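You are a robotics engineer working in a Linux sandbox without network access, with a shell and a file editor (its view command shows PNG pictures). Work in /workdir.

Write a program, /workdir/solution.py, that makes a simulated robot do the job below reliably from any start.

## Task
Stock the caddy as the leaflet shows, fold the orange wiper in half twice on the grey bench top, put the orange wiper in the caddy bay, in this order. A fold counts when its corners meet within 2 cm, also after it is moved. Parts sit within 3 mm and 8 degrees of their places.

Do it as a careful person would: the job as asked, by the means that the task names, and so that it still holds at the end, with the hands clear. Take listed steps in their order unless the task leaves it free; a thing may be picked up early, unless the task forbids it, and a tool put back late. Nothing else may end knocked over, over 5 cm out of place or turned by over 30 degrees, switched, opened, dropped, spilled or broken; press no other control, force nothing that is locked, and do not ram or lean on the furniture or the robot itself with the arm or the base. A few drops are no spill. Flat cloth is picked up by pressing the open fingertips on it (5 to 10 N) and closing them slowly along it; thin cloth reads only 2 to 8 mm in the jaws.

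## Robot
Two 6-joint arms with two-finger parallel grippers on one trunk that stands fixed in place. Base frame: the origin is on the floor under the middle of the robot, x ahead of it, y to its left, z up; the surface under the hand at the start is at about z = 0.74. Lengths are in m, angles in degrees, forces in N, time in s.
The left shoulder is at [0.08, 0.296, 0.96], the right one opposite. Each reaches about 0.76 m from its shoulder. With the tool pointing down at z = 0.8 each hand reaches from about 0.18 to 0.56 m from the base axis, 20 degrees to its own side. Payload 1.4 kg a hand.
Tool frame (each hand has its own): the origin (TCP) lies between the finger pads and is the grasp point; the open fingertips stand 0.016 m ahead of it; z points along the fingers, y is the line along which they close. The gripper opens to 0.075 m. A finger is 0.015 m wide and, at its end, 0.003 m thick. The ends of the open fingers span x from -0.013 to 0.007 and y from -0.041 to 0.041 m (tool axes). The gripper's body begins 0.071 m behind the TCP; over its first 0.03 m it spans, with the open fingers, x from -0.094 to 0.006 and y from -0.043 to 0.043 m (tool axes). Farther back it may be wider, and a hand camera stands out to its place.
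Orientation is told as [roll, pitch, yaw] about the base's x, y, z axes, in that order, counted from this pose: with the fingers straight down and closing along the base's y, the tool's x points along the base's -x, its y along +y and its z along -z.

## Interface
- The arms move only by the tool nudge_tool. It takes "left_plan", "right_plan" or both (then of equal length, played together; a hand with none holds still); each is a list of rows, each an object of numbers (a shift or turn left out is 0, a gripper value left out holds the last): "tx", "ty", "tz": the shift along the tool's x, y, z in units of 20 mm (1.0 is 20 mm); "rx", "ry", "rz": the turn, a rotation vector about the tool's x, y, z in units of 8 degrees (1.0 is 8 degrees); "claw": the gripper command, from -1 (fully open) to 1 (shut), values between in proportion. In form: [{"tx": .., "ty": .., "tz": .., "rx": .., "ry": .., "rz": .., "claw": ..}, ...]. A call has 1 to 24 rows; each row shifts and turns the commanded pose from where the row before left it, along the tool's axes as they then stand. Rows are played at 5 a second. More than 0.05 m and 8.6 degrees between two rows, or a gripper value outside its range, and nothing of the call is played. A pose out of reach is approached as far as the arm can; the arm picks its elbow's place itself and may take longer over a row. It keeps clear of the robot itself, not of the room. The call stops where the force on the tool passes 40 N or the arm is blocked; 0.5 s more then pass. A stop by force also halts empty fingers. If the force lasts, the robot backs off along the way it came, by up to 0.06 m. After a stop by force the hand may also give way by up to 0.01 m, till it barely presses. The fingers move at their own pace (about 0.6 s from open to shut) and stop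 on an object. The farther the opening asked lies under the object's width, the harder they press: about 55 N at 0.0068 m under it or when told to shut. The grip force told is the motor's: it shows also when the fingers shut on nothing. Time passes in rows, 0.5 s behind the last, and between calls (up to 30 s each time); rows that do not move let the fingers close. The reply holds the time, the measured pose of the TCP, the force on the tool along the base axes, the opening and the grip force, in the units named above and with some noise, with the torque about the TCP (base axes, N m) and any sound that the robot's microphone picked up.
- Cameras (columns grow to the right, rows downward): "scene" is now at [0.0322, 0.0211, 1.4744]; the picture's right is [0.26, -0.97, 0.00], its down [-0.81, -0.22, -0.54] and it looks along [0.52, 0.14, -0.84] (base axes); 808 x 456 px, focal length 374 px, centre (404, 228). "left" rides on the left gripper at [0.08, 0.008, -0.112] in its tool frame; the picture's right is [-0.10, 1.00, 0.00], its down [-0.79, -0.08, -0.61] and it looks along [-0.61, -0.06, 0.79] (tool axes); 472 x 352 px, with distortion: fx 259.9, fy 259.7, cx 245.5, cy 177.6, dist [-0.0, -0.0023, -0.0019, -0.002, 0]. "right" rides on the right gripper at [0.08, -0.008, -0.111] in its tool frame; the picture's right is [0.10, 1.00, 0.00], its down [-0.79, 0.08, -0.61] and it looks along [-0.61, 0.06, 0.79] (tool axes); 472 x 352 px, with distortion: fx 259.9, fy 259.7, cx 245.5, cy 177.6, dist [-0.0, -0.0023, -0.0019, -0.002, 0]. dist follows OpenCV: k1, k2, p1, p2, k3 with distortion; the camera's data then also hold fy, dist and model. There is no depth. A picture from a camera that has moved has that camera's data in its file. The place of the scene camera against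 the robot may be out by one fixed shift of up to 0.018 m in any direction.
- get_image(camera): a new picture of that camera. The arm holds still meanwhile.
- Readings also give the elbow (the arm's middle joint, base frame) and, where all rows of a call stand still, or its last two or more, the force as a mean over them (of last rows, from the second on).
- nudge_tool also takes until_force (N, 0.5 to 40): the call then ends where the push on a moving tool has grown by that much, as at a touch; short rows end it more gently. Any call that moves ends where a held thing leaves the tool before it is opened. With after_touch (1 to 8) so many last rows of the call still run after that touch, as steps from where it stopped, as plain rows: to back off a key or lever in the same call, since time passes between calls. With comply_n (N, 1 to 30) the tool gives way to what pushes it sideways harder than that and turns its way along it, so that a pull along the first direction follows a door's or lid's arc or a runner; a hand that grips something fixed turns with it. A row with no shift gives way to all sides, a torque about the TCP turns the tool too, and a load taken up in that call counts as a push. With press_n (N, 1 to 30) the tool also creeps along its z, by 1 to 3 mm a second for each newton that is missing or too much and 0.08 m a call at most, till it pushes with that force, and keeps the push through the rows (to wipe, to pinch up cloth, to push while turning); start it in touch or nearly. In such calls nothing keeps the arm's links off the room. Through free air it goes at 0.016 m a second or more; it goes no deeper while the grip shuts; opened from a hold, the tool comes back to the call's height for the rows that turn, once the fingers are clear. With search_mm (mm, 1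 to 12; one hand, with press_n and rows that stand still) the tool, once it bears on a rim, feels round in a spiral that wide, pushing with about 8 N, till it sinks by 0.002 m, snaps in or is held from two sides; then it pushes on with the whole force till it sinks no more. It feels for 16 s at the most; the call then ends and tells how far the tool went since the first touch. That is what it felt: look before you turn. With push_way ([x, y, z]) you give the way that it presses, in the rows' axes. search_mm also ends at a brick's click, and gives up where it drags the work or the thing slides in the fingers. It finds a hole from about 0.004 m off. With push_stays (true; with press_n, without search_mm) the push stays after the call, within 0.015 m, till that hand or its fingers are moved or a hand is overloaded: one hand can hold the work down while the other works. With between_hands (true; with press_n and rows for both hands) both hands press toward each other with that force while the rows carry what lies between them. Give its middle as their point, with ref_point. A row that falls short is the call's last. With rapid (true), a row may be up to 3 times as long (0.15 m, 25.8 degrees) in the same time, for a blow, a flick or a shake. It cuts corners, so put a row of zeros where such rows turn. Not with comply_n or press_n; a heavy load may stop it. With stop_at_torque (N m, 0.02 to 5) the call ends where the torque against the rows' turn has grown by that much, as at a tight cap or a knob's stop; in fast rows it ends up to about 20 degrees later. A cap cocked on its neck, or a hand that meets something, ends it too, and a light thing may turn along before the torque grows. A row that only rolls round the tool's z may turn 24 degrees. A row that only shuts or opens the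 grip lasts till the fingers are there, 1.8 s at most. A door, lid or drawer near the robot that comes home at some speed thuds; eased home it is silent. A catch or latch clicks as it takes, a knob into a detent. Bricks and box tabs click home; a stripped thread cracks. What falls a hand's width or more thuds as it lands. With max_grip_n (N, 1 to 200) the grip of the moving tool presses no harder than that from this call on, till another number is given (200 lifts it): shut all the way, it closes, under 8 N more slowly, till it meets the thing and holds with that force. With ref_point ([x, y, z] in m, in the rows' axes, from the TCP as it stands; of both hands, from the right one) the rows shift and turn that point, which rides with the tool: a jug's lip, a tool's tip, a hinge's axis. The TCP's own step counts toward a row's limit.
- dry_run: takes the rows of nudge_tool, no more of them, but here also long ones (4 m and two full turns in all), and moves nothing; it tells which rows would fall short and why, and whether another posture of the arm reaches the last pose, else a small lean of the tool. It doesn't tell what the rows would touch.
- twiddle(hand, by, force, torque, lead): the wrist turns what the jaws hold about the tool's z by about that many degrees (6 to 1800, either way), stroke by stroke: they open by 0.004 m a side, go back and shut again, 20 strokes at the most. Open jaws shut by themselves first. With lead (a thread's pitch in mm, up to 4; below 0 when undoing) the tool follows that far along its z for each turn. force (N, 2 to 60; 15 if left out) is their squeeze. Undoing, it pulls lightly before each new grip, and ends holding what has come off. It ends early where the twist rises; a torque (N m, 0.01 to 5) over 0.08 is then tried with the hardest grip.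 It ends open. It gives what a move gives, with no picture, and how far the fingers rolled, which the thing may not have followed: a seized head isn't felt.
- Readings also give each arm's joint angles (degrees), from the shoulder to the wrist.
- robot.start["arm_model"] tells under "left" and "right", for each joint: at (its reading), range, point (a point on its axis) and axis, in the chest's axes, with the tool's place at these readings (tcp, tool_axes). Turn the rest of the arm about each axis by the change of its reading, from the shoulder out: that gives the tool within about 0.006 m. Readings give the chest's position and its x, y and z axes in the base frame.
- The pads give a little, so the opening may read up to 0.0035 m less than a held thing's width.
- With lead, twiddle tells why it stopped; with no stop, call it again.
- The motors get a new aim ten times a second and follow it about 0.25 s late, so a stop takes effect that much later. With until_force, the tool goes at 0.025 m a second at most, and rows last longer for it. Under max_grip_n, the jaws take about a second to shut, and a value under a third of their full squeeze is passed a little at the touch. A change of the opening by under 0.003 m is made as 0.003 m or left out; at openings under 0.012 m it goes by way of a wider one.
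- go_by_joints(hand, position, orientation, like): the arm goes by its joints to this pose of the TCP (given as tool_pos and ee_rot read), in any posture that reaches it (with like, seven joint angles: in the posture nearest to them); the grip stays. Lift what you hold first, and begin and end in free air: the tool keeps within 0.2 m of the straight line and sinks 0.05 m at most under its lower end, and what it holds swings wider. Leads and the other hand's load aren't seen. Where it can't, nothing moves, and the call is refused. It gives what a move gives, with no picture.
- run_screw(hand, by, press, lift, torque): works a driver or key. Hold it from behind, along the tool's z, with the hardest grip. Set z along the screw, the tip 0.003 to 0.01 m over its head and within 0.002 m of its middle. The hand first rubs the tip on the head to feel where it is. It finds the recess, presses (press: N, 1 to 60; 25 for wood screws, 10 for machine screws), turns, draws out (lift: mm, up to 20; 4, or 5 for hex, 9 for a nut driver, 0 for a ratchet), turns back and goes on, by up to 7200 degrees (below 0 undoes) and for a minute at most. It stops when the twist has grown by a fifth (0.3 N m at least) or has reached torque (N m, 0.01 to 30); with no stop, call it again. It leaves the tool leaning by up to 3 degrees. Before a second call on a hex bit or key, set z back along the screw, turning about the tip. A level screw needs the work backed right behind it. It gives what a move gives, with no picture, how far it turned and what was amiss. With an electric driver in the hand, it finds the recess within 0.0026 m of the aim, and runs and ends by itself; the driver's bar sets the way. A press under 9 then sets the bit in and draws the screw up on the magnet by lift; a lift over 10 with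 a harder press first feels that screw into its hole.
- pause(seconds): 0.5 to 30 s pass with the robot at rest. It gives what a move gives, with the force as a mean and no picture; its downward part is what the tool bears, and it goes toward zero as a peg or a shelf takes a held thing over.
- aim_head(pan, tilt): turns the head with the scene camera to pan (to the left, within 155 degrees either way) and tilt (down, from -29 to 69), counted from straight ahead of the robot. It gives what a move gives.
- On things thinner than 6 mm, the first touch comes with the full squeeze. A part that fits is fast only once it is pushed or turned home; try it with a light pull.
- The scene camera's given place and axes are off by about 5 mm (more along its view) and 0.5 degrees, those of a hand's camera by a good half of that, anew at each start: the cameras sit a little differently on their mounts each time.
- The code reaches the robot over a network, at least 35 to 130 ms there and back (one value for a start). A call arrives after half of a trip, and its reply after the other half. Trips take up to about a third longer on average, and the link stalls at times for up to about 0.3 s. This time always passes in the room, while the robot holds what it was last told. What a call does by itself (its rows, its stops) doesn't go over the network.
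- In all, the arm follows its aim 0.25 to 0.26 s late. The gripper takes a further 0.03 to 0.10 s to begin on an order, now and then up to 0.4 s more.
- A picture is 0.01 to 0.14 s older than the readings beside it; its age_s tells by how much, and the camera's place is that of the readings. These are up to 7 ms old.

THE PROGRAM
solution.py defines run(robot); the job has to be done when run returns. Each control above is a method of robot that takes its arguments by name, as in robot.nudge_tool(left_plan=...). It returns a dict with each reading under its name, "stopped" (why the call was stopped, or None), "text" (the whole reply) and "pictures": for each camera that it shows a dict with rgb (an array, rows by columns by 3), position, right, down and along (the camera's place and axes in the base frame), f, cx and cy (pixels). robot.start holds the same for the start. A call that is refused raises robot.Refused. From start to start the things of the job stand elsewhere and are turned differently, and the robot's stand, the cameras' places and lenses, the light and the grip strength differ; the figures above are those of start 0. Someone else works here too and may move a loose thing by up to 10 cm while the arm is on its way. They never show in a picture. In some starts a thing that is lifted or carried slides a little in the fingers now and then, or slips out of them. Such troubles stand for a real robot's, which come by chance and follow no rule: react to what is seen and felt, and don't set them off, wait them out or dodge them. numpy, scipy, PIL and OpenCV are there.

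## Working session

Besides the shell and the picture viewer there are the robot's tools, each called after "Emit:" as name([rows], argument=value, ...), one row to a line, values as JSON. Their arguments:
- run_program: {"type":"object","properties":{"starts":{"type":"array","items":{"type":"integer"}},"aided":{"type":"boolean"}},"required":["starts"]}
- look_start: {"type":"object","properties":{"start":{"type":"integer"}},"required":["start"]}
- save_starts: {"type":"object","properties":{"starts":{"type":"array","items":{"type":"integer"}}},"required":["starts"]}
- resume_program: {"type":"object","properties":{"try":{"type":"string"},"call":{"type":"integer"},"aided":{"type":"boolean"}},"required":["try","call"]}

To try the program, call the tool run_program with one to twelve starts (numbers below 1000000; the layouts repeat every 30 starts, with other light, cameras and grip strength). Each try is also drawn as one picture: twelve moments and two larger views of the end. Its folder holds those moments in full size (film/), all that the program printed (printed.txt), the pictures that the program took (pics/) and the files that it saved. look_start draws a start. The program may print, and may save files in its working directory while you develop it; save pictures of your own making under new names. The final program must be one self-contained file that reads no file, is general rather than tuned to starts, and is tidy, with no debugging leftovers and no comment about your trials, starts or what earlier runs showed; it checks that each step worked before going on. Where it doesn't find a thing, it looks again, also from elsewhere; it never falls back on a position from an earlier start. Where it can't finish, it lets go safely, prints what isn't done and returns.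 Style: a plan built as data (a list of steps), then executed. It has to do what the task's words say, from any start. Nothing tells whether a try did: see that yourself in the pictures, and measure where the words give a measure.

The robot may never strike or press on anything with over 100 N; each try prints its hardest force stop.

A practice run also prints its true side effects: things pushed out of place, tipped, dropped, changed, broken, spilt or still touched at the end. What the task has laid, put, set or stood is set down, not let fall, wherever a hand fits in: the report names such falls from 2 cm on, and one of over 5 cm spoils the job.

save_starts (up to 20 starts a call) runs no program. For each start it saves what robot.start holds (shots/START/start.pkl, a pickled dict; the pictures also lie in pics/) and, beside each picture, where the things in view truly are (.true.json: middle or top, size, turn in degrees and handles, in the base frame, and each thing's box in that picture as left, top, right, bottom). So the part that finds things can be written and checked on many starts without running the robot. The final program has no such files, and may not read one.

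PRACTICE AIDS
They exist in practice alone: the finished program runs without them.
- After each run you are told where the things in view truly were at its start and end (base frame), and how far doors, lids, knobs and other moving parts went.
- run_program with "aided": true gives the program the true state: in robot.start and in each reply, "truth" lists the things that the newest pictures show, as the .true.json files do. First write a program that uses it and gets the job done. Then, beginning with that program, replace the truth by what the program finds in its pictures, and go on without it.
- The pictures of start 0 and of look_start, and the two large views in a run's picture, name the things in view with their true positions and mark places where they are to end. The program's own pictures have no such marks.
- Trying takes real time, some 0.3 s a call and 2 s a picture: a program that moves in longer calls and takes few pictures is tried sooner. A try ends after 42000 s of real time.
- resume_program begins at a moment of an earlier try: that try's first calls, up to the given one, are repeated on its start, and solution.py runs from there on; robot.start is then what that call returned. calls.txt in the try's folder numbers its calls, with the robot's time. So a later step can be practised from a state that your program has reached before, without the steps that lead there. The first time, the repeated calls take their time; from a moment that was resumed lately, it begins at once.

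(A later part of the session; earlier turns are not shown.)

```bash
cd /workdir/dev; ./RR.sh 147; ./RR.sh 146
```

```text
147_start0: unfold- turnover- turnover- drawback- drawback- unfold+c239 fold1(28/28)+c258 !'s_corners_do_not_meet align(33/16)- fold2(59)+c348 !'s_corners_do_not_meet tidy(58)- t 671.5
147_start1: unfold+c127 fold1(32/29)+c146 align(6/10)+c169 fold2(39)+c193 tidy(34)+c213 stow(63)+c233 bay(37)+c254 fetch- unfold- t 703.2
147_start10: unfold+c82 fold1(35/36)+c102 !'s_corners_do_not_meet align(4/21)- unfold+c240 fold1(15/36)+c259 align(3/7)+c283 fold2(38)+c307 !'s_corners_do_not_meet tidy(54)- stow(44)+c373 !'s_corners_do_not_meet bay(30)- t 680.3
147_start15: unfold+c85 fold1(29/35)+c105 align(7/6)+c130 fold2(33)+c152 tidy(47)+c173 stow(52)+c190 bay(52)+c194 fetch- unfold+c287 fold1(33/30)+c307 align(6/20)+c352 t 636.0
147_start2: unfold+c98 fold1(27/27)+c117 align(12/7)+c179 fold2(37)+c200 !he_wiper_where_it_lies tidy(37)- stow(53)- !id_not_catch_the_wiper fetch- fetch- unfold+c335 fold1(27/32)+c354 t 623.2
147_start22: unfold+c92 fold1(27/51)+c112 !'s_corners_do_not_meet align(31/30)- fold2(199)- unfold- drawback+c327 fold1(57/55)+c346 align(23/12)+c406 t 701.0
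147_start25: unfold- turnover- drawback+c137 fold1(92/46)+c158 align(15/14)+c187 fold2(30)+c211 !'s_corners_do_not_meet tidy(20)- stow(32)+c284 !'s_corners_do_not_meet bay(45)- fetch- unfold+c410 t 696.8
147_start3: unfold- !id_not_catch_the_wiper unfold- !he_wiper_where_it_lies unfold- unfold+c301 fold1(21/32)+c320 align(4/18)+c364 t 647.5
147_start4: unfold- unfold- turnover+c238 fold1(32/30)+c258 align(13/5)+c282 fold2(37)+c304 tidy(43)+c338 stow(60)+c357 t 640.2
147_start5: unfold+c108 fold1(28/26)+c127 !'s_corners_do_not_meet align(33/98)- !id_not_catch_the_wiper unfold- !id_not_catch_the_wiper unfold- unfold- unfold+c409 t 720.8
147_start6: unfold- unfold- turnover+c206 fold1(17/30)+c225 align(2/8)+c250 fold2(30)+c273 !'s_corners_do_not_meet tidy(48)- stow(26)+c347 !'s_corners_do_not_meet bay(40)- t 676.8
147_start7: !ped_out_of_the_fingers unfold- unfold+c186 fold1(28/18)+c205 !'s_corners_do_not_meet align(30/25)- fold2(69)+c291 !'s_corners_do_not_meet tidy(58)- stow(44)+c361 t 639.9
146_start0: unfold- unfold+c138 fold1(32/63)+c159 t 307.5
146_start1: !id_not_catch_the_wiper unfold- !id_not_catch_the_wiper unfold- unfold- turnover- drawback+c382 fold1(16/87)+c401 t 799.6
146_start10: unfold- turnover- turnover- drawback- unfold- turnover- drawback+c256 fold1(38/22)+c277 t 487.9
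146_start15: unfold+c96 fold1(30/25)+c115 t 231.3
146_start2: unfold+c94 fold1(25/24)+c113 t 228.5
146_start22: unfold- !t_short_(out_of_reach) drawback- drawback+c167 fold1(38/69)+c186 t 352.5
146_start25: unfold+c105 fold1(22/7)+c124 t 229.9
146_start3: unfold- drawback- !id_not_catch_the_wiper unfold- unfold- turnover- drawback- drawback- turnover- unfold- unfold+c421 fold1(25/28)+c440 t 818.5
146_start4: unfold+c105 fold1(30/23)+c125 t 257.8
146_start5: unfold+c94 fold1(27/25)+c113 t 221.7
146_start6: unfold+c79 fold1(28/27)+c98 t 194.0
146_start7: unfold- unfold- turnover- drawback+c204 fold1(28/28)+c221 t 440.4
```

```bash
cd /workdir/dev; cat > src/90_run.py <<'EOF'


# ---------------------------------------------------------------- the job


@dataclass
class Step:
    """A step of the job: how it is done, how its result is checked, and how the robot gets clear after trouble.

    A step that has spoilt the work goes back to the one named by back_to. When its tries are used up,
    the job goes on without it, unless it is vital.
    """

    name: str
    do: Callable
    check: Callable
    recover: Callable
    tries: int
    back_to: str = None
    vital: bool = False


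def look_over(rig, room):
    """The wiper's outline with the hands out of the way; where it does not show, the head looks round."""
    park(rig, room)
    for pan in (0, -25, 25):
        with suppress(Trouble):
            if pan:
                rig.take(rig.robot.aim_head(pan=pan, tilt=HEAD_TILT))
            room.wiper = Outline(view := rig.look("scene"))
            break
    else:
        room.wiper = None
    if pan:
        rig.take(rig.robot.aim_head(pan=0, tilt=HEAD_TILT))
    if room.wiper is None:
        raise Trouble("the wiper is not found")
    dbg_survey(room.wiper)  #dbg
    if not pan and (room.floor(room.wiper.points) == BENCH_Z).all():
        follow_caddy(rig, room, view)
    return room.wiper


def wiper_step(name, do, check, tries, **options):
    def act(rig, room):
        outline, room.wiper = room.wiper or look_over(rig, room), None
        do(rig, room, outline)

    return Step(name, act, lambda rig, room: check(rig, room, look_over(rig, room)), let_go, tries, **options)


def make_plan():
    spreading = "spread the wiper out"
    return [
        Step("find the parts", survey_room, lambda rig, room: not missing_kinds(room), regain_parts, tries=2),
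        *(Step(f"put the {kind.name} into its socket", partial(stock, kind), partial(is_seated, kind), regain_parts, tries=5) for kind in KINDS),
        Step("free the hands", free_hands, lambda rig, room: not room.held, regain_parts, tries=3),
        wiper_step(spreading, spread_wiper, lies_flat, tries=30, vital=True),
        wiper_step("fold the wiper in half", fold_first, partial(lies_halved, within=0.045), tries=6, back_to=spreading, vital=True),
        wiper_step("bring the corners together", match_corners, lies_halved, tries=6, back_to=spreading),
        wiper_step("fold the wiper in half again", fold_second, lies_stacked, tries=5, back_to=spreading),
        wiper_step("put the wiper into the bay", stow_wiper, lies_in_bay, tries=4, back_to=spreading),
    ]


def attempt(action, rig, room):
    """What an action gives, or the trouble that it ran into."""
    try:
        return action(rig, room)
    except (Trouble, rig.robot.Refused, ValueError) as trouble:
        dbg_trouble(trouble)  #dbg
        print(f"Trouble: {trouble}")
        return Trouble(trouble)


def holds_good(step, rig, room):
    result = attempt(step.check, rig, room)
    return bool(result) and not isinstance(result, Trouble)


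def execute(plan, rig, room):
    """Go through the plan, checking each step and repeating what has failed; tells the steps that are not done."""
    names, failures, undone, index = [step.name for step in plan], Counter(), set(), 0
    while index < len(plan):
        step = plan[index]
        dbg_step(step, rig, room)  #dbg
        broken_off = isinstance(attempt(step.do, rig, room), Trouble)
        if broken_off:
            attempt(step.recover, rig, room)
        if not broken_off and holds_good(step, rig, room):
            dbg_result(step, room, True)  #dbg
            undone.discard(step.name)
            index += 1
            continue
        dbg_result(step, room, False)  #dbg
        failures[step.name] += 1
        undone.add(step.name)
        if failures[step.name] >= step.tries:
            if step.vital:
                return [name for name in names if name in undone or name in names[index:]]
            index += 1
        elif step.back_to and not (broken_off and failures[step.name] % 2 and holds_good(plan[index - 1], rig, room)):
            index = names.index(step.back_to)
    return [name for name in names if name in undone]


def get_bearings(rig, _=None):
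    """Find the caddy and the room, and fit the arms and the scene camera to them."""
    rig.swing({hand: park_pose(hand) for hand in SIDE})
    rig.take(rig.robot.aim_head(pan=0, tilt=HEAD_TILT))
    view = rig.look("scene")
    room = find_room(view, rig.arms)
    caddy = calibrate(rig, room)
    view = rig.look("scene")
    rig.scene_error = fit_scene_camera(view, caddy, find_room(view, rig.arms).caddy)
    return replace(find_room(rig.look("scene"), rig.arms), caddy=caddy)


def run(robot):
    rig, plan = Rig(robot), make_plan()
    undone = [step.name for step in plan]
    for _ in range(3):
        room = attempt(get_bearings, rig, None)
        if not isinstance(room, Trouble):
            undone = execute(plan, rig, room)
            attempt(free_hands, rig, room)
            break
    print("Not done: " + "; ".join(undone) if undone else "The job is done.")
EOF
python3 - <<'EOF'
import re
def sub(p,a,b,n=1):
    s=open(p).read(); assert a in s,(p,a); open(p,'w').write(s.replace(a,b) if n==0 else s.replace(a,b,n))
sub('src/00_head.py','from contextlib import suppress\n','from collections import Counter\nfrom collections.abc import Callable\nfrom contextlib import suppress\n')
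sub('src/00_head.py','BENCH_Z = 0.74\n','BENCH_Z, HEAD_TILT = 0.74, 57\n')
sub('src/40_room.py','    goes: list','    wiper: "Outline" = None\n    goes: list')
sub('src/50_stocking.py','''    for _ in range(4):
        if kind not in room.parts and not room.held:''','''    if room.held and room.held.kind != kind:
        set_aside(rig, room)
    for _ in range(4):
        if is_seated(kind, rig, room):
            return
        if kind not in room.parts and not room.held:''')
sub('src/50_stocking.py','''        put_down(rig, room, place)
        if place.seated:
            return
''','''        put_down(rig, room, place)
''')
sub('src/50_stocking.py','def is_seated(kind, room):','def is_seated(kind, rig, room):')
open('src/50_stocking.py','a').write('''

def free_hands(rig, room):
    """Put down what is still held, take the hands out of the way and lift the limit on the grip."""
    if room.held:
        set_aside(rig, room)
    park(rig, room)
    set_jaws(rig, FULL_OPENING, max_grip_n=200)


''')
p='src/66_folding.py'
sub(p,'def lies_flat(room, outline):','def lies_flat(rig, room, outline):')
sub(p,'def lies_halved(room, outline,','def lies_halved(rig, room, outline,')
s=open(p).read(); a=s.index('def lies_quartered'); b=s.index('def corner_offsets')
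s=s[:a]+'''def lies_stacked(rig, room, outline):
    """Whether the cloth lies folded twice, with its corners together."""
    return outline.misfit(HALF_SIDE, HALF_SIDE) < 0.04 and corners_apart(rig, room, outline) < APART


def lies_in_bay(rig, room, outline):
    offsets = carry(np.linalg.inv(room.caddy), outline.points) - BAY_MIDDLE
    return np.abs(offsets[:, :2]).max() < BAY_HALF + 0.008 and lies_stacked(rig, room, outline)


'''+s[b:]
s=s.replace('MATCHED = (0.009, 0.011, 0.014, 0.017)','MATCHED, APART = (0.009, 0.011, 0.014, 0.017), 0.03')
s=s.replace('''    middle, holds = middle_line(room, outline)
''','''    if not lies_flat(rig, room, outline):
        raise Trouble("the wiper does not lie flat")
    middle, holds = middle_line(room, outline)
    dbg_flat()  #dbg
''')
s=s.replace('''    room.lowest = {}


def corner_pleats''','''    room.lowest, room.goes = {}, []


def corner_pleats''')
open(p,'w').write(s)
EOF
cat >> dbg.py <<'EOF'
def dbg_flat():
    c=W('flat')
    if c is not None: order_corners(c)
def dbg_survey(o):
    dbg('#',_D.tag,round(o.area,4),'view',_D.n-1); FE('# '+_D.tag)
    if _D.tag!='spread': ST(_D.tag)
def dbg_trouble(e):
    import traceback
    dbg('TROUBLE',_D.tag,e)
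    if not isinstance(e,Trouble): dbg('CRASH',traceback.format_exc())
_TAGS={'spread the wiper out':'spread','fold the wiper in half':'fold1','bring the corners together':'align','fold the wiper in half again':'fold2','put the wiper into the bay':'stow'}
class TimeUp(Exception): pass
def dbg_step(step,rig,room):
    _D.tag=_TAGS.get(step.name,step.name.replace('put the ','').replace(' into its socket','').replace(' ','_'))
    if _D.time>getattr(_D,'until',1e9) and (_D.tag=='spread' or _D.time>_D.until+120): raise TimeUp()
def dbg_result(step,room,ok):
    dbg('RESULT',room.goes[-1].replace(' ','') if _D.tag=='spread' and room.goes else _D.tag,ok)
EOF
cat > plan.py <<'EOF'
def layout_of(robot):
    return _CAL.get(start_sig(robot),{}).get('start')
def run(robot):
    n=layout_of(robot); rig,caddy=dev_setup(robot); parts,_D.until=ARGS; plan=make_plan()
    if n in parts or n is None: room=replace(find_room(rig.look('scene'),rig.arms),caddy=caddy)
    else: room=dev_room(caddy,rig.arms); plan=plan[-5:]
    with suppress(TimeUp):
        while True:
            dbg('DONE',execute(plan,rig,room)); plan=plan[-5:]
EOF
cat > e3.py <<'EOF'
def run(robot):
    first,last,ids=ARGS
    rig,caddy=dev_setup(robot,False); rig.look('scene'); room=dev_room(caddy,rig.arms); _D.ids=ids; _D.tag='start'
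    room.lowest={'left':W('_')[ids[0]]+caddy[:3,3]-at_height(_D.truth['care caddy']['centre'],caddy[2,3])} if 'care caddy' in _D.truth else {}
    dbg('DONE',execute([replace(s,tries=1) for s in make_plan()[-5:][first:last]],rig,room))
EOF
echo > none.py; ./B.sh e3.py '(3,5,[1,2,3,0])' 0 none.py; python3 -m pyflakes ../solution.py 2>&1 | head; python3 -c "import lib; print([s.name for s in lib.make_plan()])"
```

```text
python3.13: No module named pyflakes
['find the parts', 'put the oil bottle into its socket', 'put the spirit bottle into its socket', 'put the grease pot into its socket', 'put the polish bottle into its socket', 'put the swab tube into its socket', 'put the brass brush into its socket', 'put the go gauge into its socket', 'put the loupe into its socket', 'put the no-go gauge into its socket', 'put the bristle brush into its socket', 'free the hands', 'spread the wiper out', 'fold the wiper in half', 'bring the corners together', 'fold the wiper in half again', 'put the wiper into the bay']
```

Emit:
resume_program(try="145_start0", call=142, aided=true)

```text
start 0: the program ran to its end; ended at 365 s after 86 calls; force stops 0; side effects: none; picture: runs/156_start0/film.png
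truly, at the start (base frame, m): spirit bottle middle [0.304, 0.44, 0.778], turned 89.0 degrees; grease pot middle [0.709, 0.355, 0.764], turned -65.0 degrees; polish bottle middle [0.298, 0.344, 0.774], turned 88.0 degrees; swab tube middle [0.407, 0.429, 0.78], turned 78.0 degrees; brass brush middle [0.587, 0.288, 0.781], turned -69.0 degrees; go gauge middle [0.465, 0.403, 0.773], turned -94.0 degrees; loupe middle [0.537, 0.34, 0.761], turned -34.0 degrees; no-go gauge middle [0.393, 0.343, 0.773], turned -64.0 degrees; bristle brush middle [0.352, 0.333, 0.781], turned -68.0 degrees; orange wiper middle [0.424, -0.151, 0.764], its own corners [[0.425, -0.152, 0.741], [0.429, -0.251, 0.747], [0.478, -0.137, 0.753], [0.371, -0.069, 0.741]], 18% lying open; grey bench top top [0.598, -0.06, 0.74], turned -90.0 degrees; caddy bay top [0.398, 0.155, 0.744], turned -90.0 degrees; care caddy middle [0.448, 0.155, 0.752], turned -90.0 degrees
truly, at the end (base frame, m): oil bottle middle [0.612, 0.344, 0.784], turned -157.0 degrees; spirit bottle middle [0.304, 0.44, 0.778], turned 89.0 degrees; grease pot middle [0.709, 0.355, 0.764], turned -65.0 degrees; polish bottle middle [0.298, 0.344, 0.774], turned 88.0 degrees; swab tube middle [0.407, 0.429, 0.78], turned 78.0 degrees; brass brush middle [0.587, 0.288, 0.781], turned -69.0 degrees; go gauge middle [0.465, 0.403, 0.773], turned -94.0 degrees; loupe middle [0.537, 0.34, 0.761], turned -34.0 degrees; no-go gauge middle [0.393, 0.343, 0.773], turned -64.0 degrees; bristle brush middle [0.352, 0.333, 0.781], turned -68.0 degrees; orange wiper middle [0.344, -0.065, 0.746], its own corners [[0.265, 0.0, 0.749], [0.286, -0.003, 0.741], [0.284, 0.001, 0.743], [0.268, 0.001, 0.749]], 27% lying open; grey bench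 top top [0.598, -0.06, 0.74], turned -90.0 degrees; caddy bay top [0.398, 0.155, 0.744], turned -90.0 degrees
Trouble: the fingers do not catch all plies
```

```bash
cd /workdir/dev; sed -i 's/"ST |/"ST |APART|BEHIND|RESULT|TROUBLE|CRASH|/' D.sh; ./D.sh
```

```text
== 156_start0 26 views
c3 ST fold2 L (3,3,0) R (6,5,0)
c5 ST taking L (3,3,0) R (6,5,0)
c11 closed [0.0025]
c12 BEHIND 4 0.0 [ 5.  5. 57. 42.]
c19 ST down (4,6,-1) (20,-1,31) (10,-8,24) all 37
c23 ST fold2 (5,6,1) (7,13,-1) (2,4,5) all 15
c25 APART 9 tip (4,8) low False toperr (0,2) true (-2,-4,-5) (3,2,-4) (5,9,-6) all 15
c25 RESULT fold2 True
c27 ST taking (5,6,1) (7,13,-1) (2,4,5) all 15
c33 closed [0.0035]
c34 BEHIND 12 0.7 [ 7. 25. 38. 53.]
c36 ST down (1,-17,9) (8,-12,21) (-4,1,31) all 31
c40 ST taking (2,0,2) (-1,10,4) (-8,8,3) all 13
c48 closed [0.0097]
c49 BEHIND 16 0.75 [ 6. 19. 34. 36.]
c51 ST down (-4,-18,10) (1,-11,19) (-9,-3,19) all 22
c55 ST taking (-1,-2,3) (-6,8,7) (-15,7,6) all 18
c63 closed [0.0075]
c64 BEHIND 20 0.58 [ 5. 33. 32. 49.]
c66 ST down (-4,-21,20) (-1,-11,15) (-12,-6,30) all 33
c70 ST taking (-2,3,1) (-10,6,11) (-16,3,11) all 20
c78 closed [0.0037]
c79 BEHIND 24 0.79 [ 4. 33. 38. 52.]
c81 ST down (-11,-16,19) (-6,-4,20) (-16,-3,36) all 40
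c83 TROUBLE stow the fingers do not catch all plies
c86 RESULT stow False
```

```bash
cd /workdir/dev; sed -n 160,172p ../runs/156_start0/calls.txt | cut -c1-120; grep -E "touch|chosen" ../runs/156_start0/log.txt | cut -c1-170; python3 vs.py 4 0.8 'BEHIND' -2,0 '156_*'
```

```text
160 276.1 s nudge_tool
161 276.2 s get_image
162 277.4 s nudge_tool
163 279.0 s nudge_tool
164 283.3 s nudge_tool
165 283.4 s get_image
166 287.8 s nudge_tool
167 287.9 s get_image
168 289.5 s nudge_tool
169 289.6 s get_image
170 290.9 s nudge_tool
171 292.5 s nudge_tool
172 294.9 s nudge_tool
[4s c3 t253.1] chosen 0.0 [(-7, 0, array([ 0.2855, -0.2745]))]
[11s c7 t260.6] touch {'right': (array([-0.9,  0.5, -1.9]), array([-0.4,  1.1,  6.4]))}
[60s c23 t283.3] chosen 0.3 [(-5, 0, array([ 0.2958, -0.0175]))]
[62s c25 t287.8] chosen 0.2 [(-6, 0, array([ 0.2987, -0.0031]))]
[67s c29 t292.5] touch {'left': (array([-0.2,  3.3, -2.4]), array([-0.3, -0.2,  9.5]))}
[99s c38 t302.6] chosen 0.2 [(-6, 0, array([ 0.3048, -0.0009]))]
[104s c43 t308.8] touch {'left': (array([-2.6,  4.7, -2.5]), array([ 0.4, -0.5,  9.4]))}
[141s c53 t320.1] chosen 0.2 [(-6, 0, array([ 0.2942, -0.0025]))]
[149s c58 t326.1] touch {'left': (array([-0.7,  2.2, -2.7]), array([-0.9, -0.6,  9.2]))}
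[190s c68 t338.1] chosen 0.2 [(-6, 0, array([ 0.291 , -0.0042]))]
[198s c74 t345.1] touch {'left': (array([-3.3,  4.5, -2.5]), array([-0.3, -0.2,  8.6]))}
['156_start0/:2,4,10,12,14,16,18,20,22,24']
```

View /workdir/view/v.png

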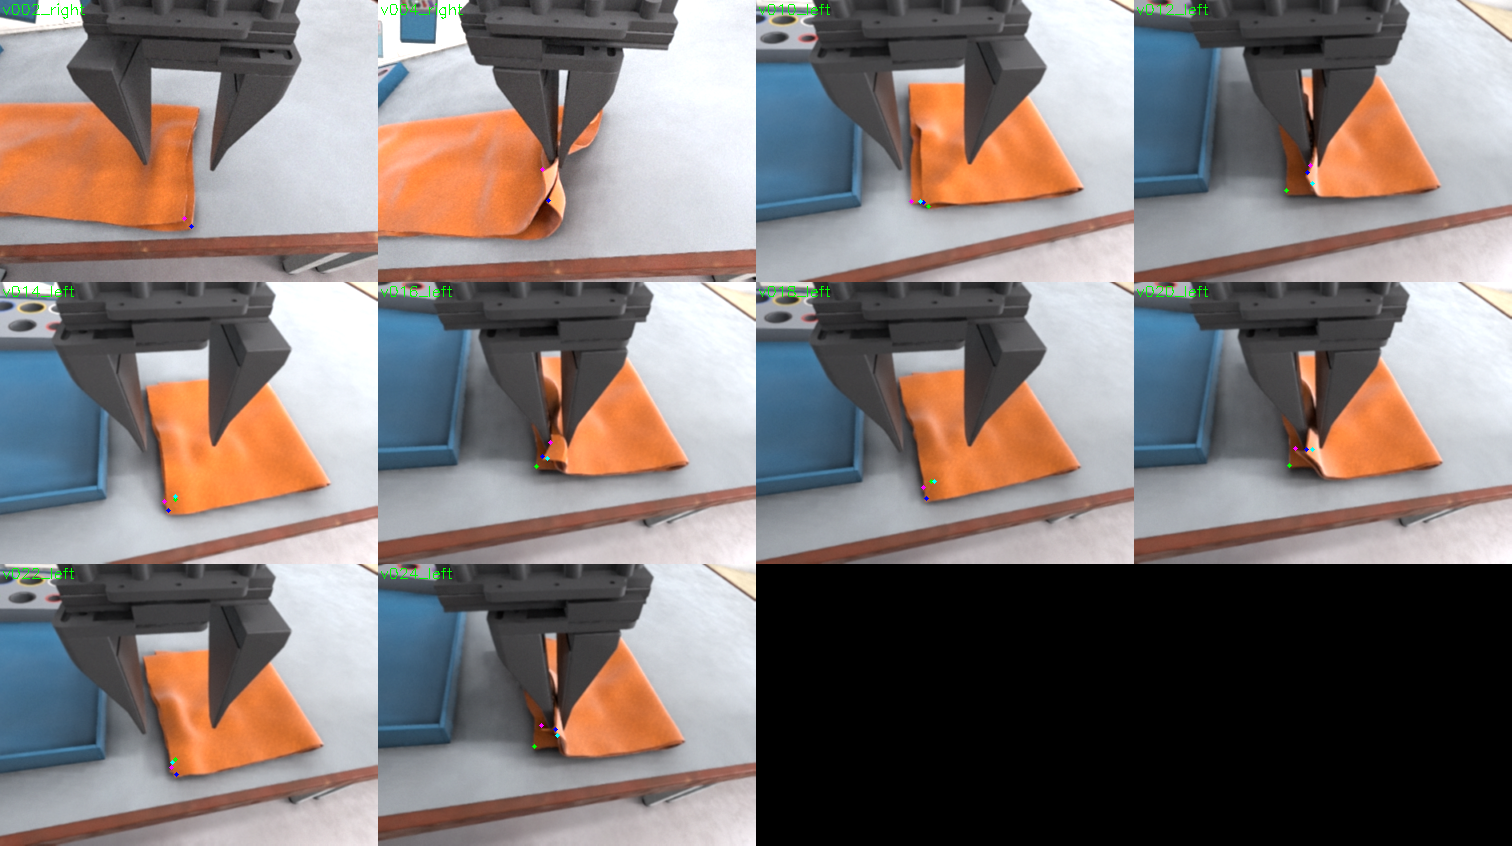

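```bash
cd /workdir/dev; cat > e4.py <<'EOF'
def run(robot):
    global MOST_ROLL
    variants,ids=ARGS
    rig,caddy=dev_setup(robot,False); _D.ids=ids; _D.tag='x'; rig.look('scene'); room=dev_room(caddy,rig.arms)
    o=look_over(rig,room); edge=side_edge(o,'left'); hand='left'
    for depth,rise,weight,MOST_ROLL,back in variants:
        GATHERS[4]=(depth,rise,weight)
        pinch = gather(edge.corners["left"] + 0.018 * edge.along, edge.inward, edge.along, 4)
        holds = choose_holds(room, {hand: [pinch]}, rig.arms[other(hand)].balls)
        hover_over(rig, room, holds, 0.04)
        seen = sight_corner(rig, hand, edge); ST(f'taking {depth,rise,weight,MOST_ROLL,back}')
        hold = close_on(rig, {hand: holds[hand].moved(pose_of(seen.middle - edge.middle))})[hand]
        axes, tip, edge = {hand: rolled(hold.axes, 30)}, hold.pinch.at(0), seen
        stays_behind(rig.look(hand), edge); tip=tip+back*edge.inward
        lead_wiper(rig, room, {hand: [tip + 0.025 * UP, tip + 0.012 * UP]}, axes, stiffness=hinged(edge.along))
        slip_off(rig, hand, 0.035)
    rig.look('left'); ST('end')
EOF
./B.sh e4.py '([(0.056,0.0065,5,0.3,0),(0.056,0.0065,5,0.3,0),(0.05,0.0065,5,0.3,0),(0.064,0.0065,5,0.3,0)],[1,2,3,0])' 0 none.py
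```

```text
(no output)
```

Emit:
resume_program(try="156_start0", call=165, aided=true)

```text
start 0: the program ran to its end; ended at 358 s after 63 calls; force stops 0; side effects: none; picture: runs/157_start0/film.png
truly, at the start (base frame, m): spirit bottle middle [0.304, 0.44, 0.778], turned 89.0 degrees; grease pot middle [0.709, 0.355, 0.764], turned -65.0 degrees; polish bottle middle [0.298, 0.344, 0.774], turned 88.0 degrees; swab tube middle [0.407, 0.429, 0.78], turned 78.0 degrees; brass brush middle [0.587, 0.288, 0.781], turned -69.0 degrees; go gauge middle [0.465, 0.403, 0.773], turned -94.0 degrees; loupe middle [0.537, 0.34, 0.761], turned -34.0 degrees; no-go gauge middle [0.393, 0.343, 0.773], turned -64.0 degrees; bristle brush middle [0.352, 0.333, 0.781], turned -68.0 degrees; orange wiper middle [0.424, -0.151, 0.764], its own corners [[0.425, -0.152, 0.741], [0.429, -0.251, 0.747], [0.478, -0.137, 0.753], [0.371, -0.069, 0.741]], 18% lying open; grey bench top top [0.598, -0.06, 0.74], turned -90.0 degrees; caddy bay top [0.398, 0.155, 0.744], turned -90.0 degrees; care caddy middle [0.448, 0.155, 0.752], turned -90.0 degrees
truly, at the end (base frame, m): oil bottle middle [0.612, 0.344, 0.784], turned -157.0 degrees; grease pot middle [0.709, 0.355, 0.764], turned -65.0 degrees; polish bottle middle [0.298, 0.344, 0.774], turned 88.0 degrees; brass brush middle [0.587, 0.288, 0.781], turned -69.0 degrees; bristle brush middle [0.352, 0.333, 0.781], turned -68.0 degrees; orange wiper middle [0.331, -0.085, 0.746], its own corners [[0.26, -0.029, 0.756], [0.259, -0.036, 0.741], [0.258, -0.032, 0.742], [0.255, -0.028, 0.754]], 24% lying open; caddy bay top [0.398, 0.155, 0.744], turned -90.0 degrees; care caddy middle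 [0.448, 0.155, 0.752], turned -90.0 degrees
```

```bash
cd /workdir/dev; ./D.sh; python3 vs.py 4 0.8 'BEHIND' -2,0 '157_*'
```

```text
== 157_start0 19 views
c3 ST x (5,6,1) (7,13,-1) (2,4,5) all 15
c5 ST taking (0.056, 0.0065, 5, 0.3, 0) (5,6,1) (7,13,-1) (2,4,5) all 15
c13 closed [0.0073]
c14 BEHIND 4 0.0 [ 7. 26. 31. 35.]
c16 ST down (1,-23,6) (3,-19,11) (3,-16,15) all 24
c20 ST taking (0.056, 0.0065, 5, 0.3, 0) (0,5,-3) (-4,6,-2) (-4,5,2) all 7
c28 closed [0.0065]
c29 BEHIND 8 0.0 [32. 40. 43. 46.]
c31 ST down (0,4,8) (2,14,9) (4,16,11) all 20
c35 ST taking (0.05, 0.0065, 5, 0.3, 0) (0,9,12) (-2,9,15) (1,6,21) all 22
c41 closed [0.0085]
c42 BEHIND 12 0.0 [23. 36. 42. 50.]
c44 ST down (-1,1,14) (1,11,18) (4,13,25) all 28
c48 ST taking (0.064, 0.0065, 5, 0.3, 0) (-1,2,0) (-2,8,6) (0,5,11) all 12
c57 closed [0.0095]
c58 BEHIND 16 0.0 [25. 44. 62. 67.]
c60 ST down (4,11,15) (6,12,34) (6,14,38) all 41
c63 ST end (-1,4,1) (-4,8,13) (1,7,15) all 17
['157_start0/:2,4,6,8,10,12,14,16']
```

View /workdir/view/v.png

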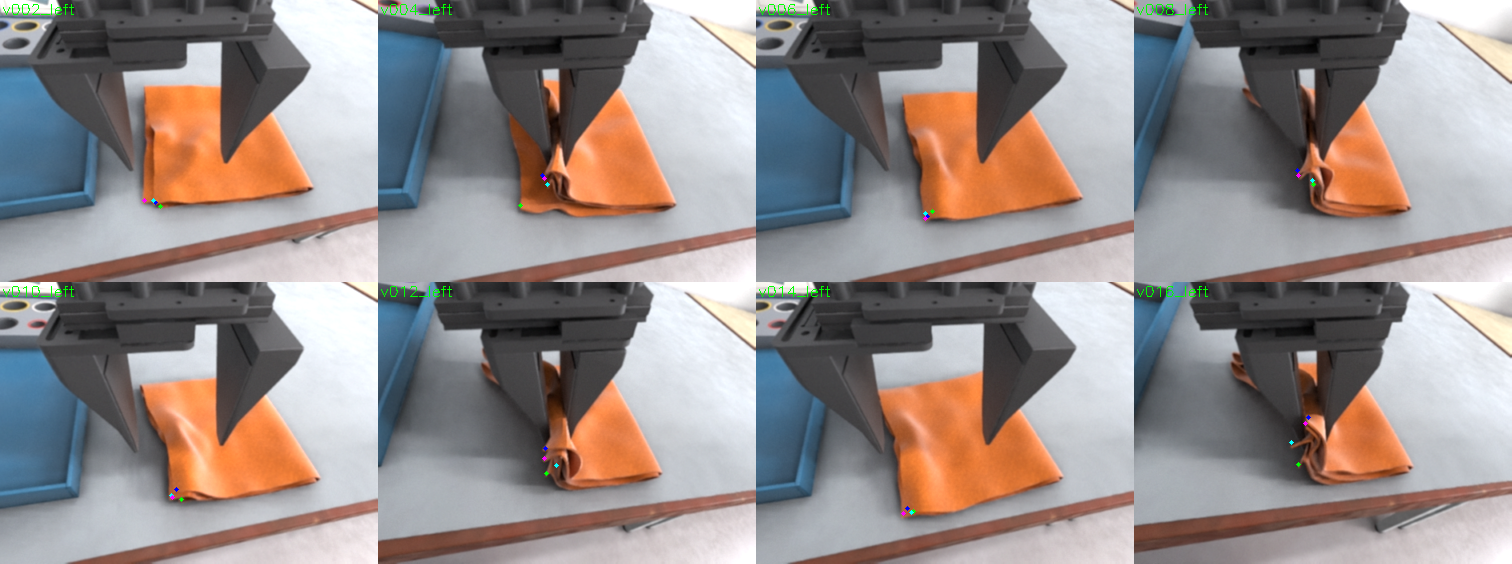

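```bash
cd /workdir/dev; python3 - <<'EOF'
def sub(p,a,b):
    s=open(p).read(); assert a in s,(p,a); open(p,'w').write(s.replace(a,b))
p='src/66_folding.py'
sub(p,'4: (0.038, 0.0055, 7.0)}','4: (0.05, 0.0065, 5.0)}')
sub('src/62_handling.py','MOST_ROLL = 0.24','MOST_ROLL = 0.3')
sub(p,'''def stays_behind(view, edge):
    """Whether a ply still lies at an edge's near corner."""
    places = edge.corners["left"] + Chart((0.01, 0.012), (0.025, 0.022), 0.002).points(0)[..., :2] @ [edge.along, edge.inward]
''','''def stays_behind(view, edge):
    """Whether a ply still lies on the bench beside the fingers that have gathered an edge."""
    depth = (tip_of(view.tool) - edge.middle) @ edge.inward
    places = edge.corners["left"] + Chart((0.01, depth - 0.024), (0.025, depth - 0.015), 0.002).points(0)[..., :2] @ [edge.along, edge.inward]
''')
sub(p,'''[tip + 0.025 * UP, tip + 0.012 * UP]}''','''tip + 0.005 * edge.inward + np.outer([0.025, 0.012], UP)}''')
import re
s=open(p).read()
s=re.sub(r'INTO_BAY = .*\n','INTO_BAY = [(0.16, 0.19, 0.04), (0.16, 0.14, 0.04), (0.147, 0.118, 0.034), (0.124, 0.096, 0.027), (0.1, 0.076, 0.02),\n            (0.078, 0.054, 0.012), (0.052, 0.032, 0.006), (0.026, 0.018, 0)]\n',s); open(p,'w').write(s)
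EOF
cat > e5.py <<'EOF'
def pat(rig,room,o,a,b,opening=0.0,weight=4.0,stroke=0.0):
    edge=side_edge(o,'left'); z=room.floor(o.middle)+0.006; p=at_height(edge.corners['left']+a*edge.along+b*edge.inward,z)
    holds=choose_holds(room,{'left':[Pinch(p,edge.inward,max(opening,0.001),facing=edge.along)]},rig.arms['right'].balls); h=holds['left']
    hover_over(rig,room,holds,0.04); rig.look('left')
    m=touch_down(rig,{'left':h.pose()},{'left':weight})['left']
    if stroke: rig.press({'left':[shifted(h.pose(),m-s*edge.inward) for s in line(0,stroke,4)]},{'left':[-weight*UP]*4})
    rig.look('left'); ST('pressed'); lift_off(rig,{'left':weight},0.04); rig.look('left'); ST(f'pat {a,b,opening,weight,stroke}')
def run(robot):
    first,pats,ids=ARGS
    rig,caddy=dev_setup(robot,False); rig.look('scene'); room=dev_room(caddy,rig.arms); _D.ids=ids; _D.tag='start'
    if first: dbg('DONE',execute([replace(s,tries=1) for s in make_plan()[-first:]],rig,room))
    o=room.wiper or look_over(rig,room)
    for k in pats: pat(rig,room,o,*k)
EOF
./B.sh e5.py '(1,[(0.018,0.025,0.025),(0.018,0.03,0.0,2.0,0.008)],[1,2,3,0])' 0 none.py
```

```text
(no output)
```

Emit:
resume_program(try="156_start0", call=165, aided=true)

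```text
start 0: the program ran to its end; ended at 338 s after 44 calls; force stops 0; side effects: none; picture: runs/158_start0/film.png
truly, at the start (base frame, m): spirit bottle middle [0.304, 0.44, 0.778], turned 89.0 degrees; grease pot middle [0.709, 0.355, 0.764], turned -65.0 degrees; polish bottle middle [0.298, 0.344, 0.774], turned 88.0 degrees; swab tube middle [0.407, 0.429, 0.78], turned 78.0 degrees; brass brush middle [0.587, 0.288, 0.781], turned -69.0 degrees; go gauge middle [0.465, 0.403, 0.773], turned -94.0 degrees; loupe middle [0.537, 0.34, 0.761], turned -34.0 degrees; no-go gauge middle [0.393, 0.343, 0.773], turned -64.0 degrees; bristle brush middle [0.352, 0.333, 0.781], turned -68.0 degrees; orange wiper middle [0.424, -0.151, 0.764], its own corners [[0.425, -0.152, 0.741], [0.429, -0.251, 0.747], [0.478, -0.137, 0.753], [0.371, -0.069, 0.741]], 18% lying open; grey bench top top [0.598, -0.06, 0.74], turned -90.0 degrees; caddy bay top [0.398, 0.155, 0.744], turned -90.0 degrees; care caddy middle [0.448, 0.155, 0.752], turned -90.0 degrees
truly, at the end (base frame, m): oil bottle middle [0.612, 0.344, 0.784], turned -157.0 degrees; spirit bottle middle [0.304, 0.44, 0.778], turned 89.0 degrees; grease pot middle [0.709, 0.355, 0.764], turned -65.0 degrees; polish bottle middle [0.298, 0.344, 0.774], turned 88.0 degrees; swab tube middle [0.407, 0.429, 0.78], turned 78.0 degrees; brass brush middle [0.587, 0.288, 0.781], turned -69.0 degrees; go gauge middle [0.465, 0.403, 0.773], turned -94.0 degrees; loupe middle [0.537, 0.34, 0.761], turned -34.0 degrees; no-go gauge middle [0.393, 0.343, 0.773], turned -64.0 degrees; bristle brush middle [0.352, 0.333, 0.781], turned -68.0 degrees; orange wiper middle [0.383, 0.163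, 0.754], its own corners [[0.322, 0.242, 0.754], [0.323, 0.23, 0.745], [0.334, 0.23, 0.745], [0.329, 0.241, 0.75]], 22% lying open; grey bench top top [0.598, -0.06, 0.74], turned -90.0 degrees; caddy bay top [0.398, 0.155, 0.744], turned -90.0 degrees; care caddy middle [0.448, 0.155, 0.752], turned -90.0 degrees
```

```bash
cd /workdir/dev; ./D.sh; python3 vs.py 4 0.8 'BEHIND|ST hang|ST down|ST stow|APART|ST pat' 0 '158_*'
```

```text
== 158_start0 16 views
c3 ST stow (5,6,1) (7,13,-1) (2,4,5) all 15
c5 ST taking (5,6,1) (7,13,-1) (2,4,5) all 15
c13 closed [0.0073]
c14 BEHIND 4 0.0 [22. 29. 30. 34.]
c14 ST closed (3,-7,7) (6,0,8) (5,2,12) all 13
c17 ST hang (4,-5,8) (6,2,8) (6,4,11) all 13
c19 ST down (4,-3,10) (7,3,8) (6,6,11) all 14
c23 ST stow (8,-4,2) (13,10,10) (2,7,18) all 20
c25 APART 9 tip (-8,-9) low False toperr (3,0) true (-2,-7,-18) (6,-11,-16) (11,3,-8) all 20
c25 RESULT stow True
c32 ST pressed (10,0,1) (10,7,0) (1,11,7) all 15
c34 ST pat (0.018, 0.025, 0.025, 4.0, 0.0) (9,0,0) (9,9,6) (0,11,11) all 18
c42 ST pressed (12,1,1) (6,16,0) (-3,16,3) all 21
c44 ST pat (0.018, 0.03, 0.0, 2.0, 0.008) (11,0,0) (6,11,5) (-1,12,9) all 19
['158_start0/:1,4,6,7,8,9,12,15']
```

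View /workdir/view/v.png

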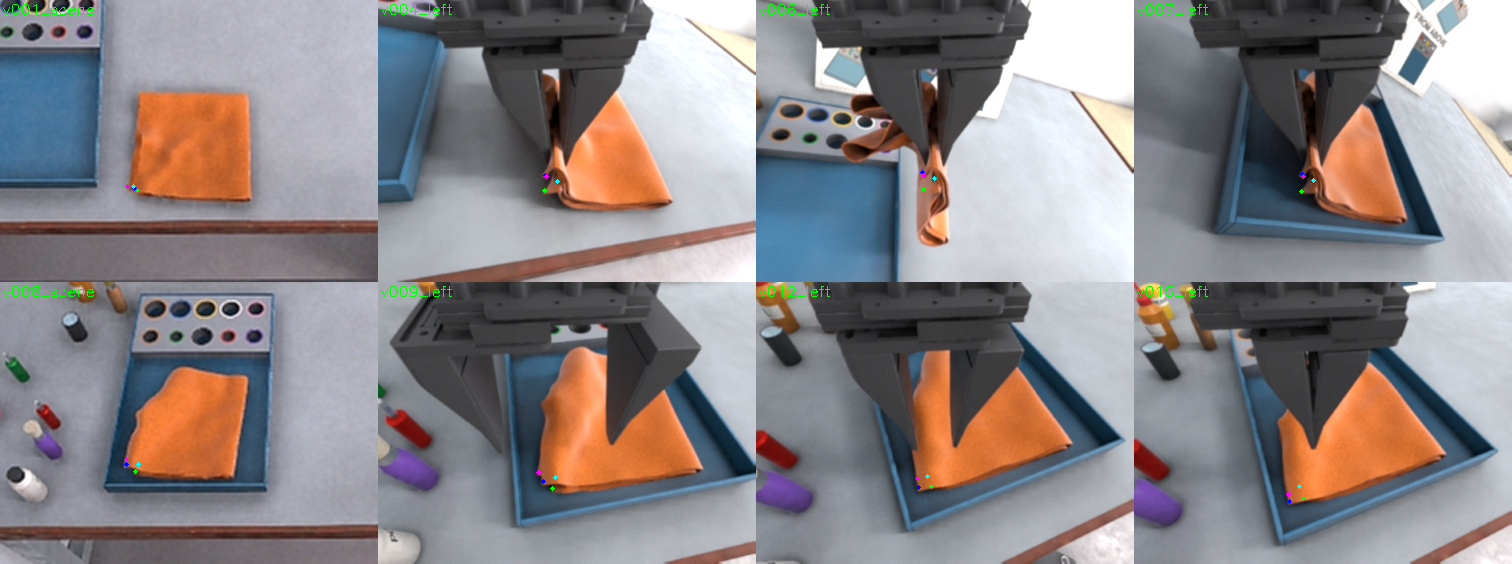

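```bash
cd /workdir/dev; cat > e6.py <<'EOF'
def stow2(rig,room,o,gap,stages,opening=0.035,depth=0.05,slip=None):
    GATHERS[4]=(depth,)+GATHERS[4][1:]
    edge = side_edge(o, "left"); axes, gap = take_edge(rig, room, "left", edge, gap, 4); ST('closed')
    corner = at_height(carry(room.caddy, BAY_MIDDLE + [-HALF_SIDE / 2, HALF_SIDE / 2, 0]), BAY_Z)
    place = Hem.running(corner, heading_of(room.caddy[:3, 0]), HALF_SIDE, mirrored=True)
    turn = heading_of(place.along) - heading_of(edge.along)
    for k,(st,(r,t,l)) in enumerate(stages):
        track = place.corners["left"] + gap * place.along + np.array(st) @ [place.inward, UP, place.along]; ax={"left": rolled(axes, r, turn+t, l)}
        if k==0: carry_wiper(rig, room, {"left": track[0]}, ax, stiffness=hinged(place.along))
        else: lead_wiper(rig, room, {"left": track}, ax, stiffness=hinged(place.along), step=0.02)
        rig.look('left'); ST('stage')
    (slip or slip_off)(rig, "left", opening)
def run(robot):
    k,ids=ARGS
    rig,caddy=dev_setup(robot,False); rig.look('scene'); room=dev_room(caddy,rig.arms); _D.ids=ids; _D.tag='start'
    stow2(rig,room,look_over(rig,room),**k); _D.tag='stow'; o=look_over(rig,room); dbg('ST misfit',round(o.misfit(HALF_SIDE,HALF_SIDE),3),np.round(1e3*(carry(np.linalg.inv(room.caddy),o.frame)-BAY_MIDDLE)[:,:2]).tolist())
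EOF
./B.sh e6.py '(dict(gap=0.03,stages=[([(0.16,0.18,0.03)],(35,30,20)),([(0.16,0.135,0.03),(0.147,0.115,0.027),(0.124,0.096,0.022),(0.1,0.078,0.016)],(45,30,20)),([(0.075,0.058,0.01)],(50,25,15)),([(0.05,0.036,0.005),(0.026,0.02,0)],(50,0,0))],opening=0.025),[1,2,3,0])' 0 none.py
```

```text
(no output)
```

Emit:
resume_program(try="156_start0", call=165, aided=true)

```text
start 0: the program ran to its end; ended at 336 s after 42 calls; force stops 0; side effects: none; picture: runs/159_start0/film.png
truly, at the start (base frame, m): spirit bottle middle [0.304, 0.44, 0.778], turned 89.0 degrees; grease pot middle [0.709, 0.355, 0.764], turned -65.0 degrees; polish bottle middle [0.298, 0.344, 0.774], turned 88.0 degrees; swab tube middle [0.407, 0.429, 0.78], turned 78.0 degrees; brass brush middle [0.587, 0.288, 0.781], turned -69.0 degrees; go gauge middle [0.465, 0.403, 0.773], turned -94.0 degrees; loupe middle [0.537, 0.34, 0.761], turned -34.0 degrees; no-go gauge middle [0.393, 0.343, 0.773], turned -64.0 degrees; bristle brush middle [0.352, 0.333, 0.781], turned -68.0 degrees; orange wiper middle [0.424, -0.151, 0.764], its own corners [[0.425, -0.152, 0.741], [0.429, -0.251, 0.747], [0.478, -0.137, 0.753], [0.371, -0.069, 0.741]], 18% lying open; grey bench top top [0.598, -0.06, 0.74], turned -90.0 degrees; caddy bay top [0.398, 0.155, 0.744], turned -90.0 degrees; care caddy middle [0.448, 0.155, 0.752], turned -90.0 degrees
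truly, at the end (base frame, m): oil bottle middle [0.612, 0.344, 0.784], turned -157.0 degrees; spirit bottle middle [0.304, 0.44, 0.778], turned 89.0 degrees; grease pot middle [0.709, 0.355, 0.764], turned -65.0 degrees; polish bottle middle [0.298, 0.344, 0.774], turned 88.0 degrees; swab tube middle [0.407, 0.429, 0.78], turned 78.0 degrees; brass brush middle [0.587, 0.288, 0.781], turned -69.0 degrees; go gauge middle [0.465, 0.403, 0.773], turned -94.0 degrees; loupe middle [0.537, 0.34, 0.761], turned -34.0 degrees; no-go gauge middle [0.393, 0.343, 0.773], turned -64.0 degrees; bristle brush middle [0.352, 0.333, 0.781], turned -68.0 degrees; orange wiper middle [0.391, 0.177, 0.755], its own corners [[0.318, 0.228, 0.756], [0.328, 0.228, 0.745], [0.337, 0.226, 0.745], [0.321, 0.234, 0.752]], 22% lying open; grey bench top top [0.598, -0.06, 0.74], turned -90.0 degrees; caddy bay top [0.398, 0.155, 0.744], turned -90.0 degrees
```

```bash
cd /workdir/dev; ./D.sh; ./B.sh e6.py '(dict(gap=0.055,stages=[([(0.16,0.16,0.01)],(35,10,10)),([(0.16,0.122,0.01),(0.147,0.108,0.01),(0.124,0.092,0.008),(0.1,0.076,0.006)],(45,10,10)),([(0.075,0.056,0.004)],(50,10,5)),([(0.05,0.036,0.002),(0.026,0.02,0)],(50,0,0))],opening=0.025),[1,2,3,0])' 0 none.py
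```

```text
== 159_start0 15 views
c3 ST start (5,6,1) (7,13,-1) (2,4,5) all 15
c5 ST taking (5,6,1) (7,13,-1) (2,4,5) all 15
c13 closed [0.004]
c14 BEHIND 4 1.0 [ 7. 23. 23. 34.]
c16 ST down (11,-22,4) (13,-21,4) (15,-18,14) all 27
c20 ST taking (6,-7,1) (0,2,8) (-2,-3,12) all 14
c28 closed [0.0045]
c29 BEHIND 8 0.02 [31. 37. 40. 57.]
c29 ST closed (-12,-12,6) (-13,-4,9) (-15,3,26) all 30
c31 ST stage (-7,-15,9) (-13,-9,7) (-23,-1,18) all 29
c33 ST stage (-8,-13,10) (-14,-7,7) (-24,4,15) all 29
c35 ST stage (-9,-12,10) (-14,-6,7) (-22,7,15) all 28
c37 ST stage (-10,-10,12) (-12,-1,12) (-16,10,28) all 34
c38 ST down (-10,-10,12) (-12,-1,12) (-16,10,28) all 34
c42 ST stow (9,-2,0) (-7,6,7) (-10,0,11) all 22
c42 ST misfit 0.023 [[-56.0, -66.0], [100.0, -22.0], [34.0, 105.0], [-86.0, 81.0]]
```

Emit:
resume_program(try="156_start0", call=165, aided=true)

```text
start 0: the program ran to its end; ended at 358 s after 62 calls; force stops 0; side effects: none; picture: runs/160_start0/film.png
truly, at the start (base frame, m): spirit bottle middle [0.304, 0.44, 0.778], turned 89.0 degrees; grease pot middle [0.709, 0.355, 0.764], turned -65.0 degrees; polish bottle middle [0.298, 0.344, 0.774], turned 88.0 degrees; swab tube middle [0.407, 0.429, 0.78], turned 78.0 degrees; brass brush middle [0.587, 0.288, 0.781], turned -69.0 degrees; go gauge middle [0.465, 0.403, 0.773], turned -94.0 degrees; loupe middle [0.537, 0.34, 0.761], turned -34.0 degrees; no-go gauge middle [0.393, 0.343, 0.773], turned -64.0 degrees; bristle brush middle [0.352, 0.333, 0.781], turned -68.0 degrees; orange wiper middle [0.424, -0.151, 0.764], its own corners [[0.425, -0.152, 0.741], [0.429, -0.251, 0.747], [0.478, -0.137, 0.753], [0.371, -0.069, 0.741]], 18% lying open; grey bench top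 top [0.598, -0.06, 0.74], turned -90.0 degrees; caddy bay top [0.398, 0.155, 0.744], turned -90.0 degrees; care caddy middle [0.448, 0.155, 0.752], turned -90.0 degrees
truly, at the end (base frame, m): grease pot middle [0.709, 0.355, 0.764], turned -65.0 degrees; polish bottle middle [0.298, 0.344, 0.774], turned 88.0 degrees; bristle brush middle [0.352, 0.333, 0.781], turned -68.0 degrees; orange wiper middle [0.344, -0.07, 0.747], its own corners [[0.27, -0.012, 0.741], [0.29, 0.01, 0.742], [0.295, 0.009, 0.743], [0.279, -0.001, 0.741]], 26% lying open; grey bench top top [0.598, -0.06, 0.74], turned -90.0 degrees; caddy bay top [0.398, 0.155, 0.744], turned -90.0 degrees; care caddy middle [0.448, 0.155, 0.752], turned -90.0 degrees; leaflet middle [0.758, 0.01, 0.873], turned -88.0 degrees
```

```bash
cd /workdir/dev; ./D.sh; python3 vs.py 5 0.65 'ST stage|ST stow' 0 '159_*' '160_*'
```

```text
== 160_start0 18 views
c3 ST start (5,6,1) (7,13,-1) (2,4,5) all 15
c5 ST taking (5,6,1) (7,13,-1) (2,4,5) all 15
c13 closed [0.007]
c14 BEHIND 4 0.88 [24. 31. 36. 41.]
c16 ST down (5,-5,3) (-2,-4,8) (-10,-10,14) all 20
c20 ST taking (4,2,1) (-3,-3,1) (-8,-10,4) all 17
c28 closed [0.0053]
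c29 BEHIND 8 0.99 [16. 41. 43. 41.]
c31 ST down (-1,-3,20) (-25,-4,22) (-31,-9,19) all 37
c35 ST taking (6,-1,0) (-6,-10,-1) (-13,-18,0) all 25
c43 closed [0.0045]
c44 BEHIND 12 1.0 [10. 42. 36. 32.]
c46 ST down (-2,-5,6) (-30,-9,29) (-33,-16,28) all 46
c50 ST taking (6,0,1) (-9,-9,0) (-16,-18,0) all 28
c57 closed [0.004]
c58 BEHIND 16 1.0 [12. 42. 37. 33.]
c60 ST down (-21,-12,42) (-32,-6,33) (-37,-10,26) all 48
    stow2(rig,room,look_over(rig,room),**k); _D.tag='stow'; o=look_over(rig,room); dbg('ST misfit',round(o.misfit(HALF_SIDE,HALF_SIDE),3),np.round(1e3
    raise Trouble("the fingers do not catch all plies")
<run_path>.Trouble: the fingers do not catch all plies
['159_start0/:9,10,11,12,14']
```

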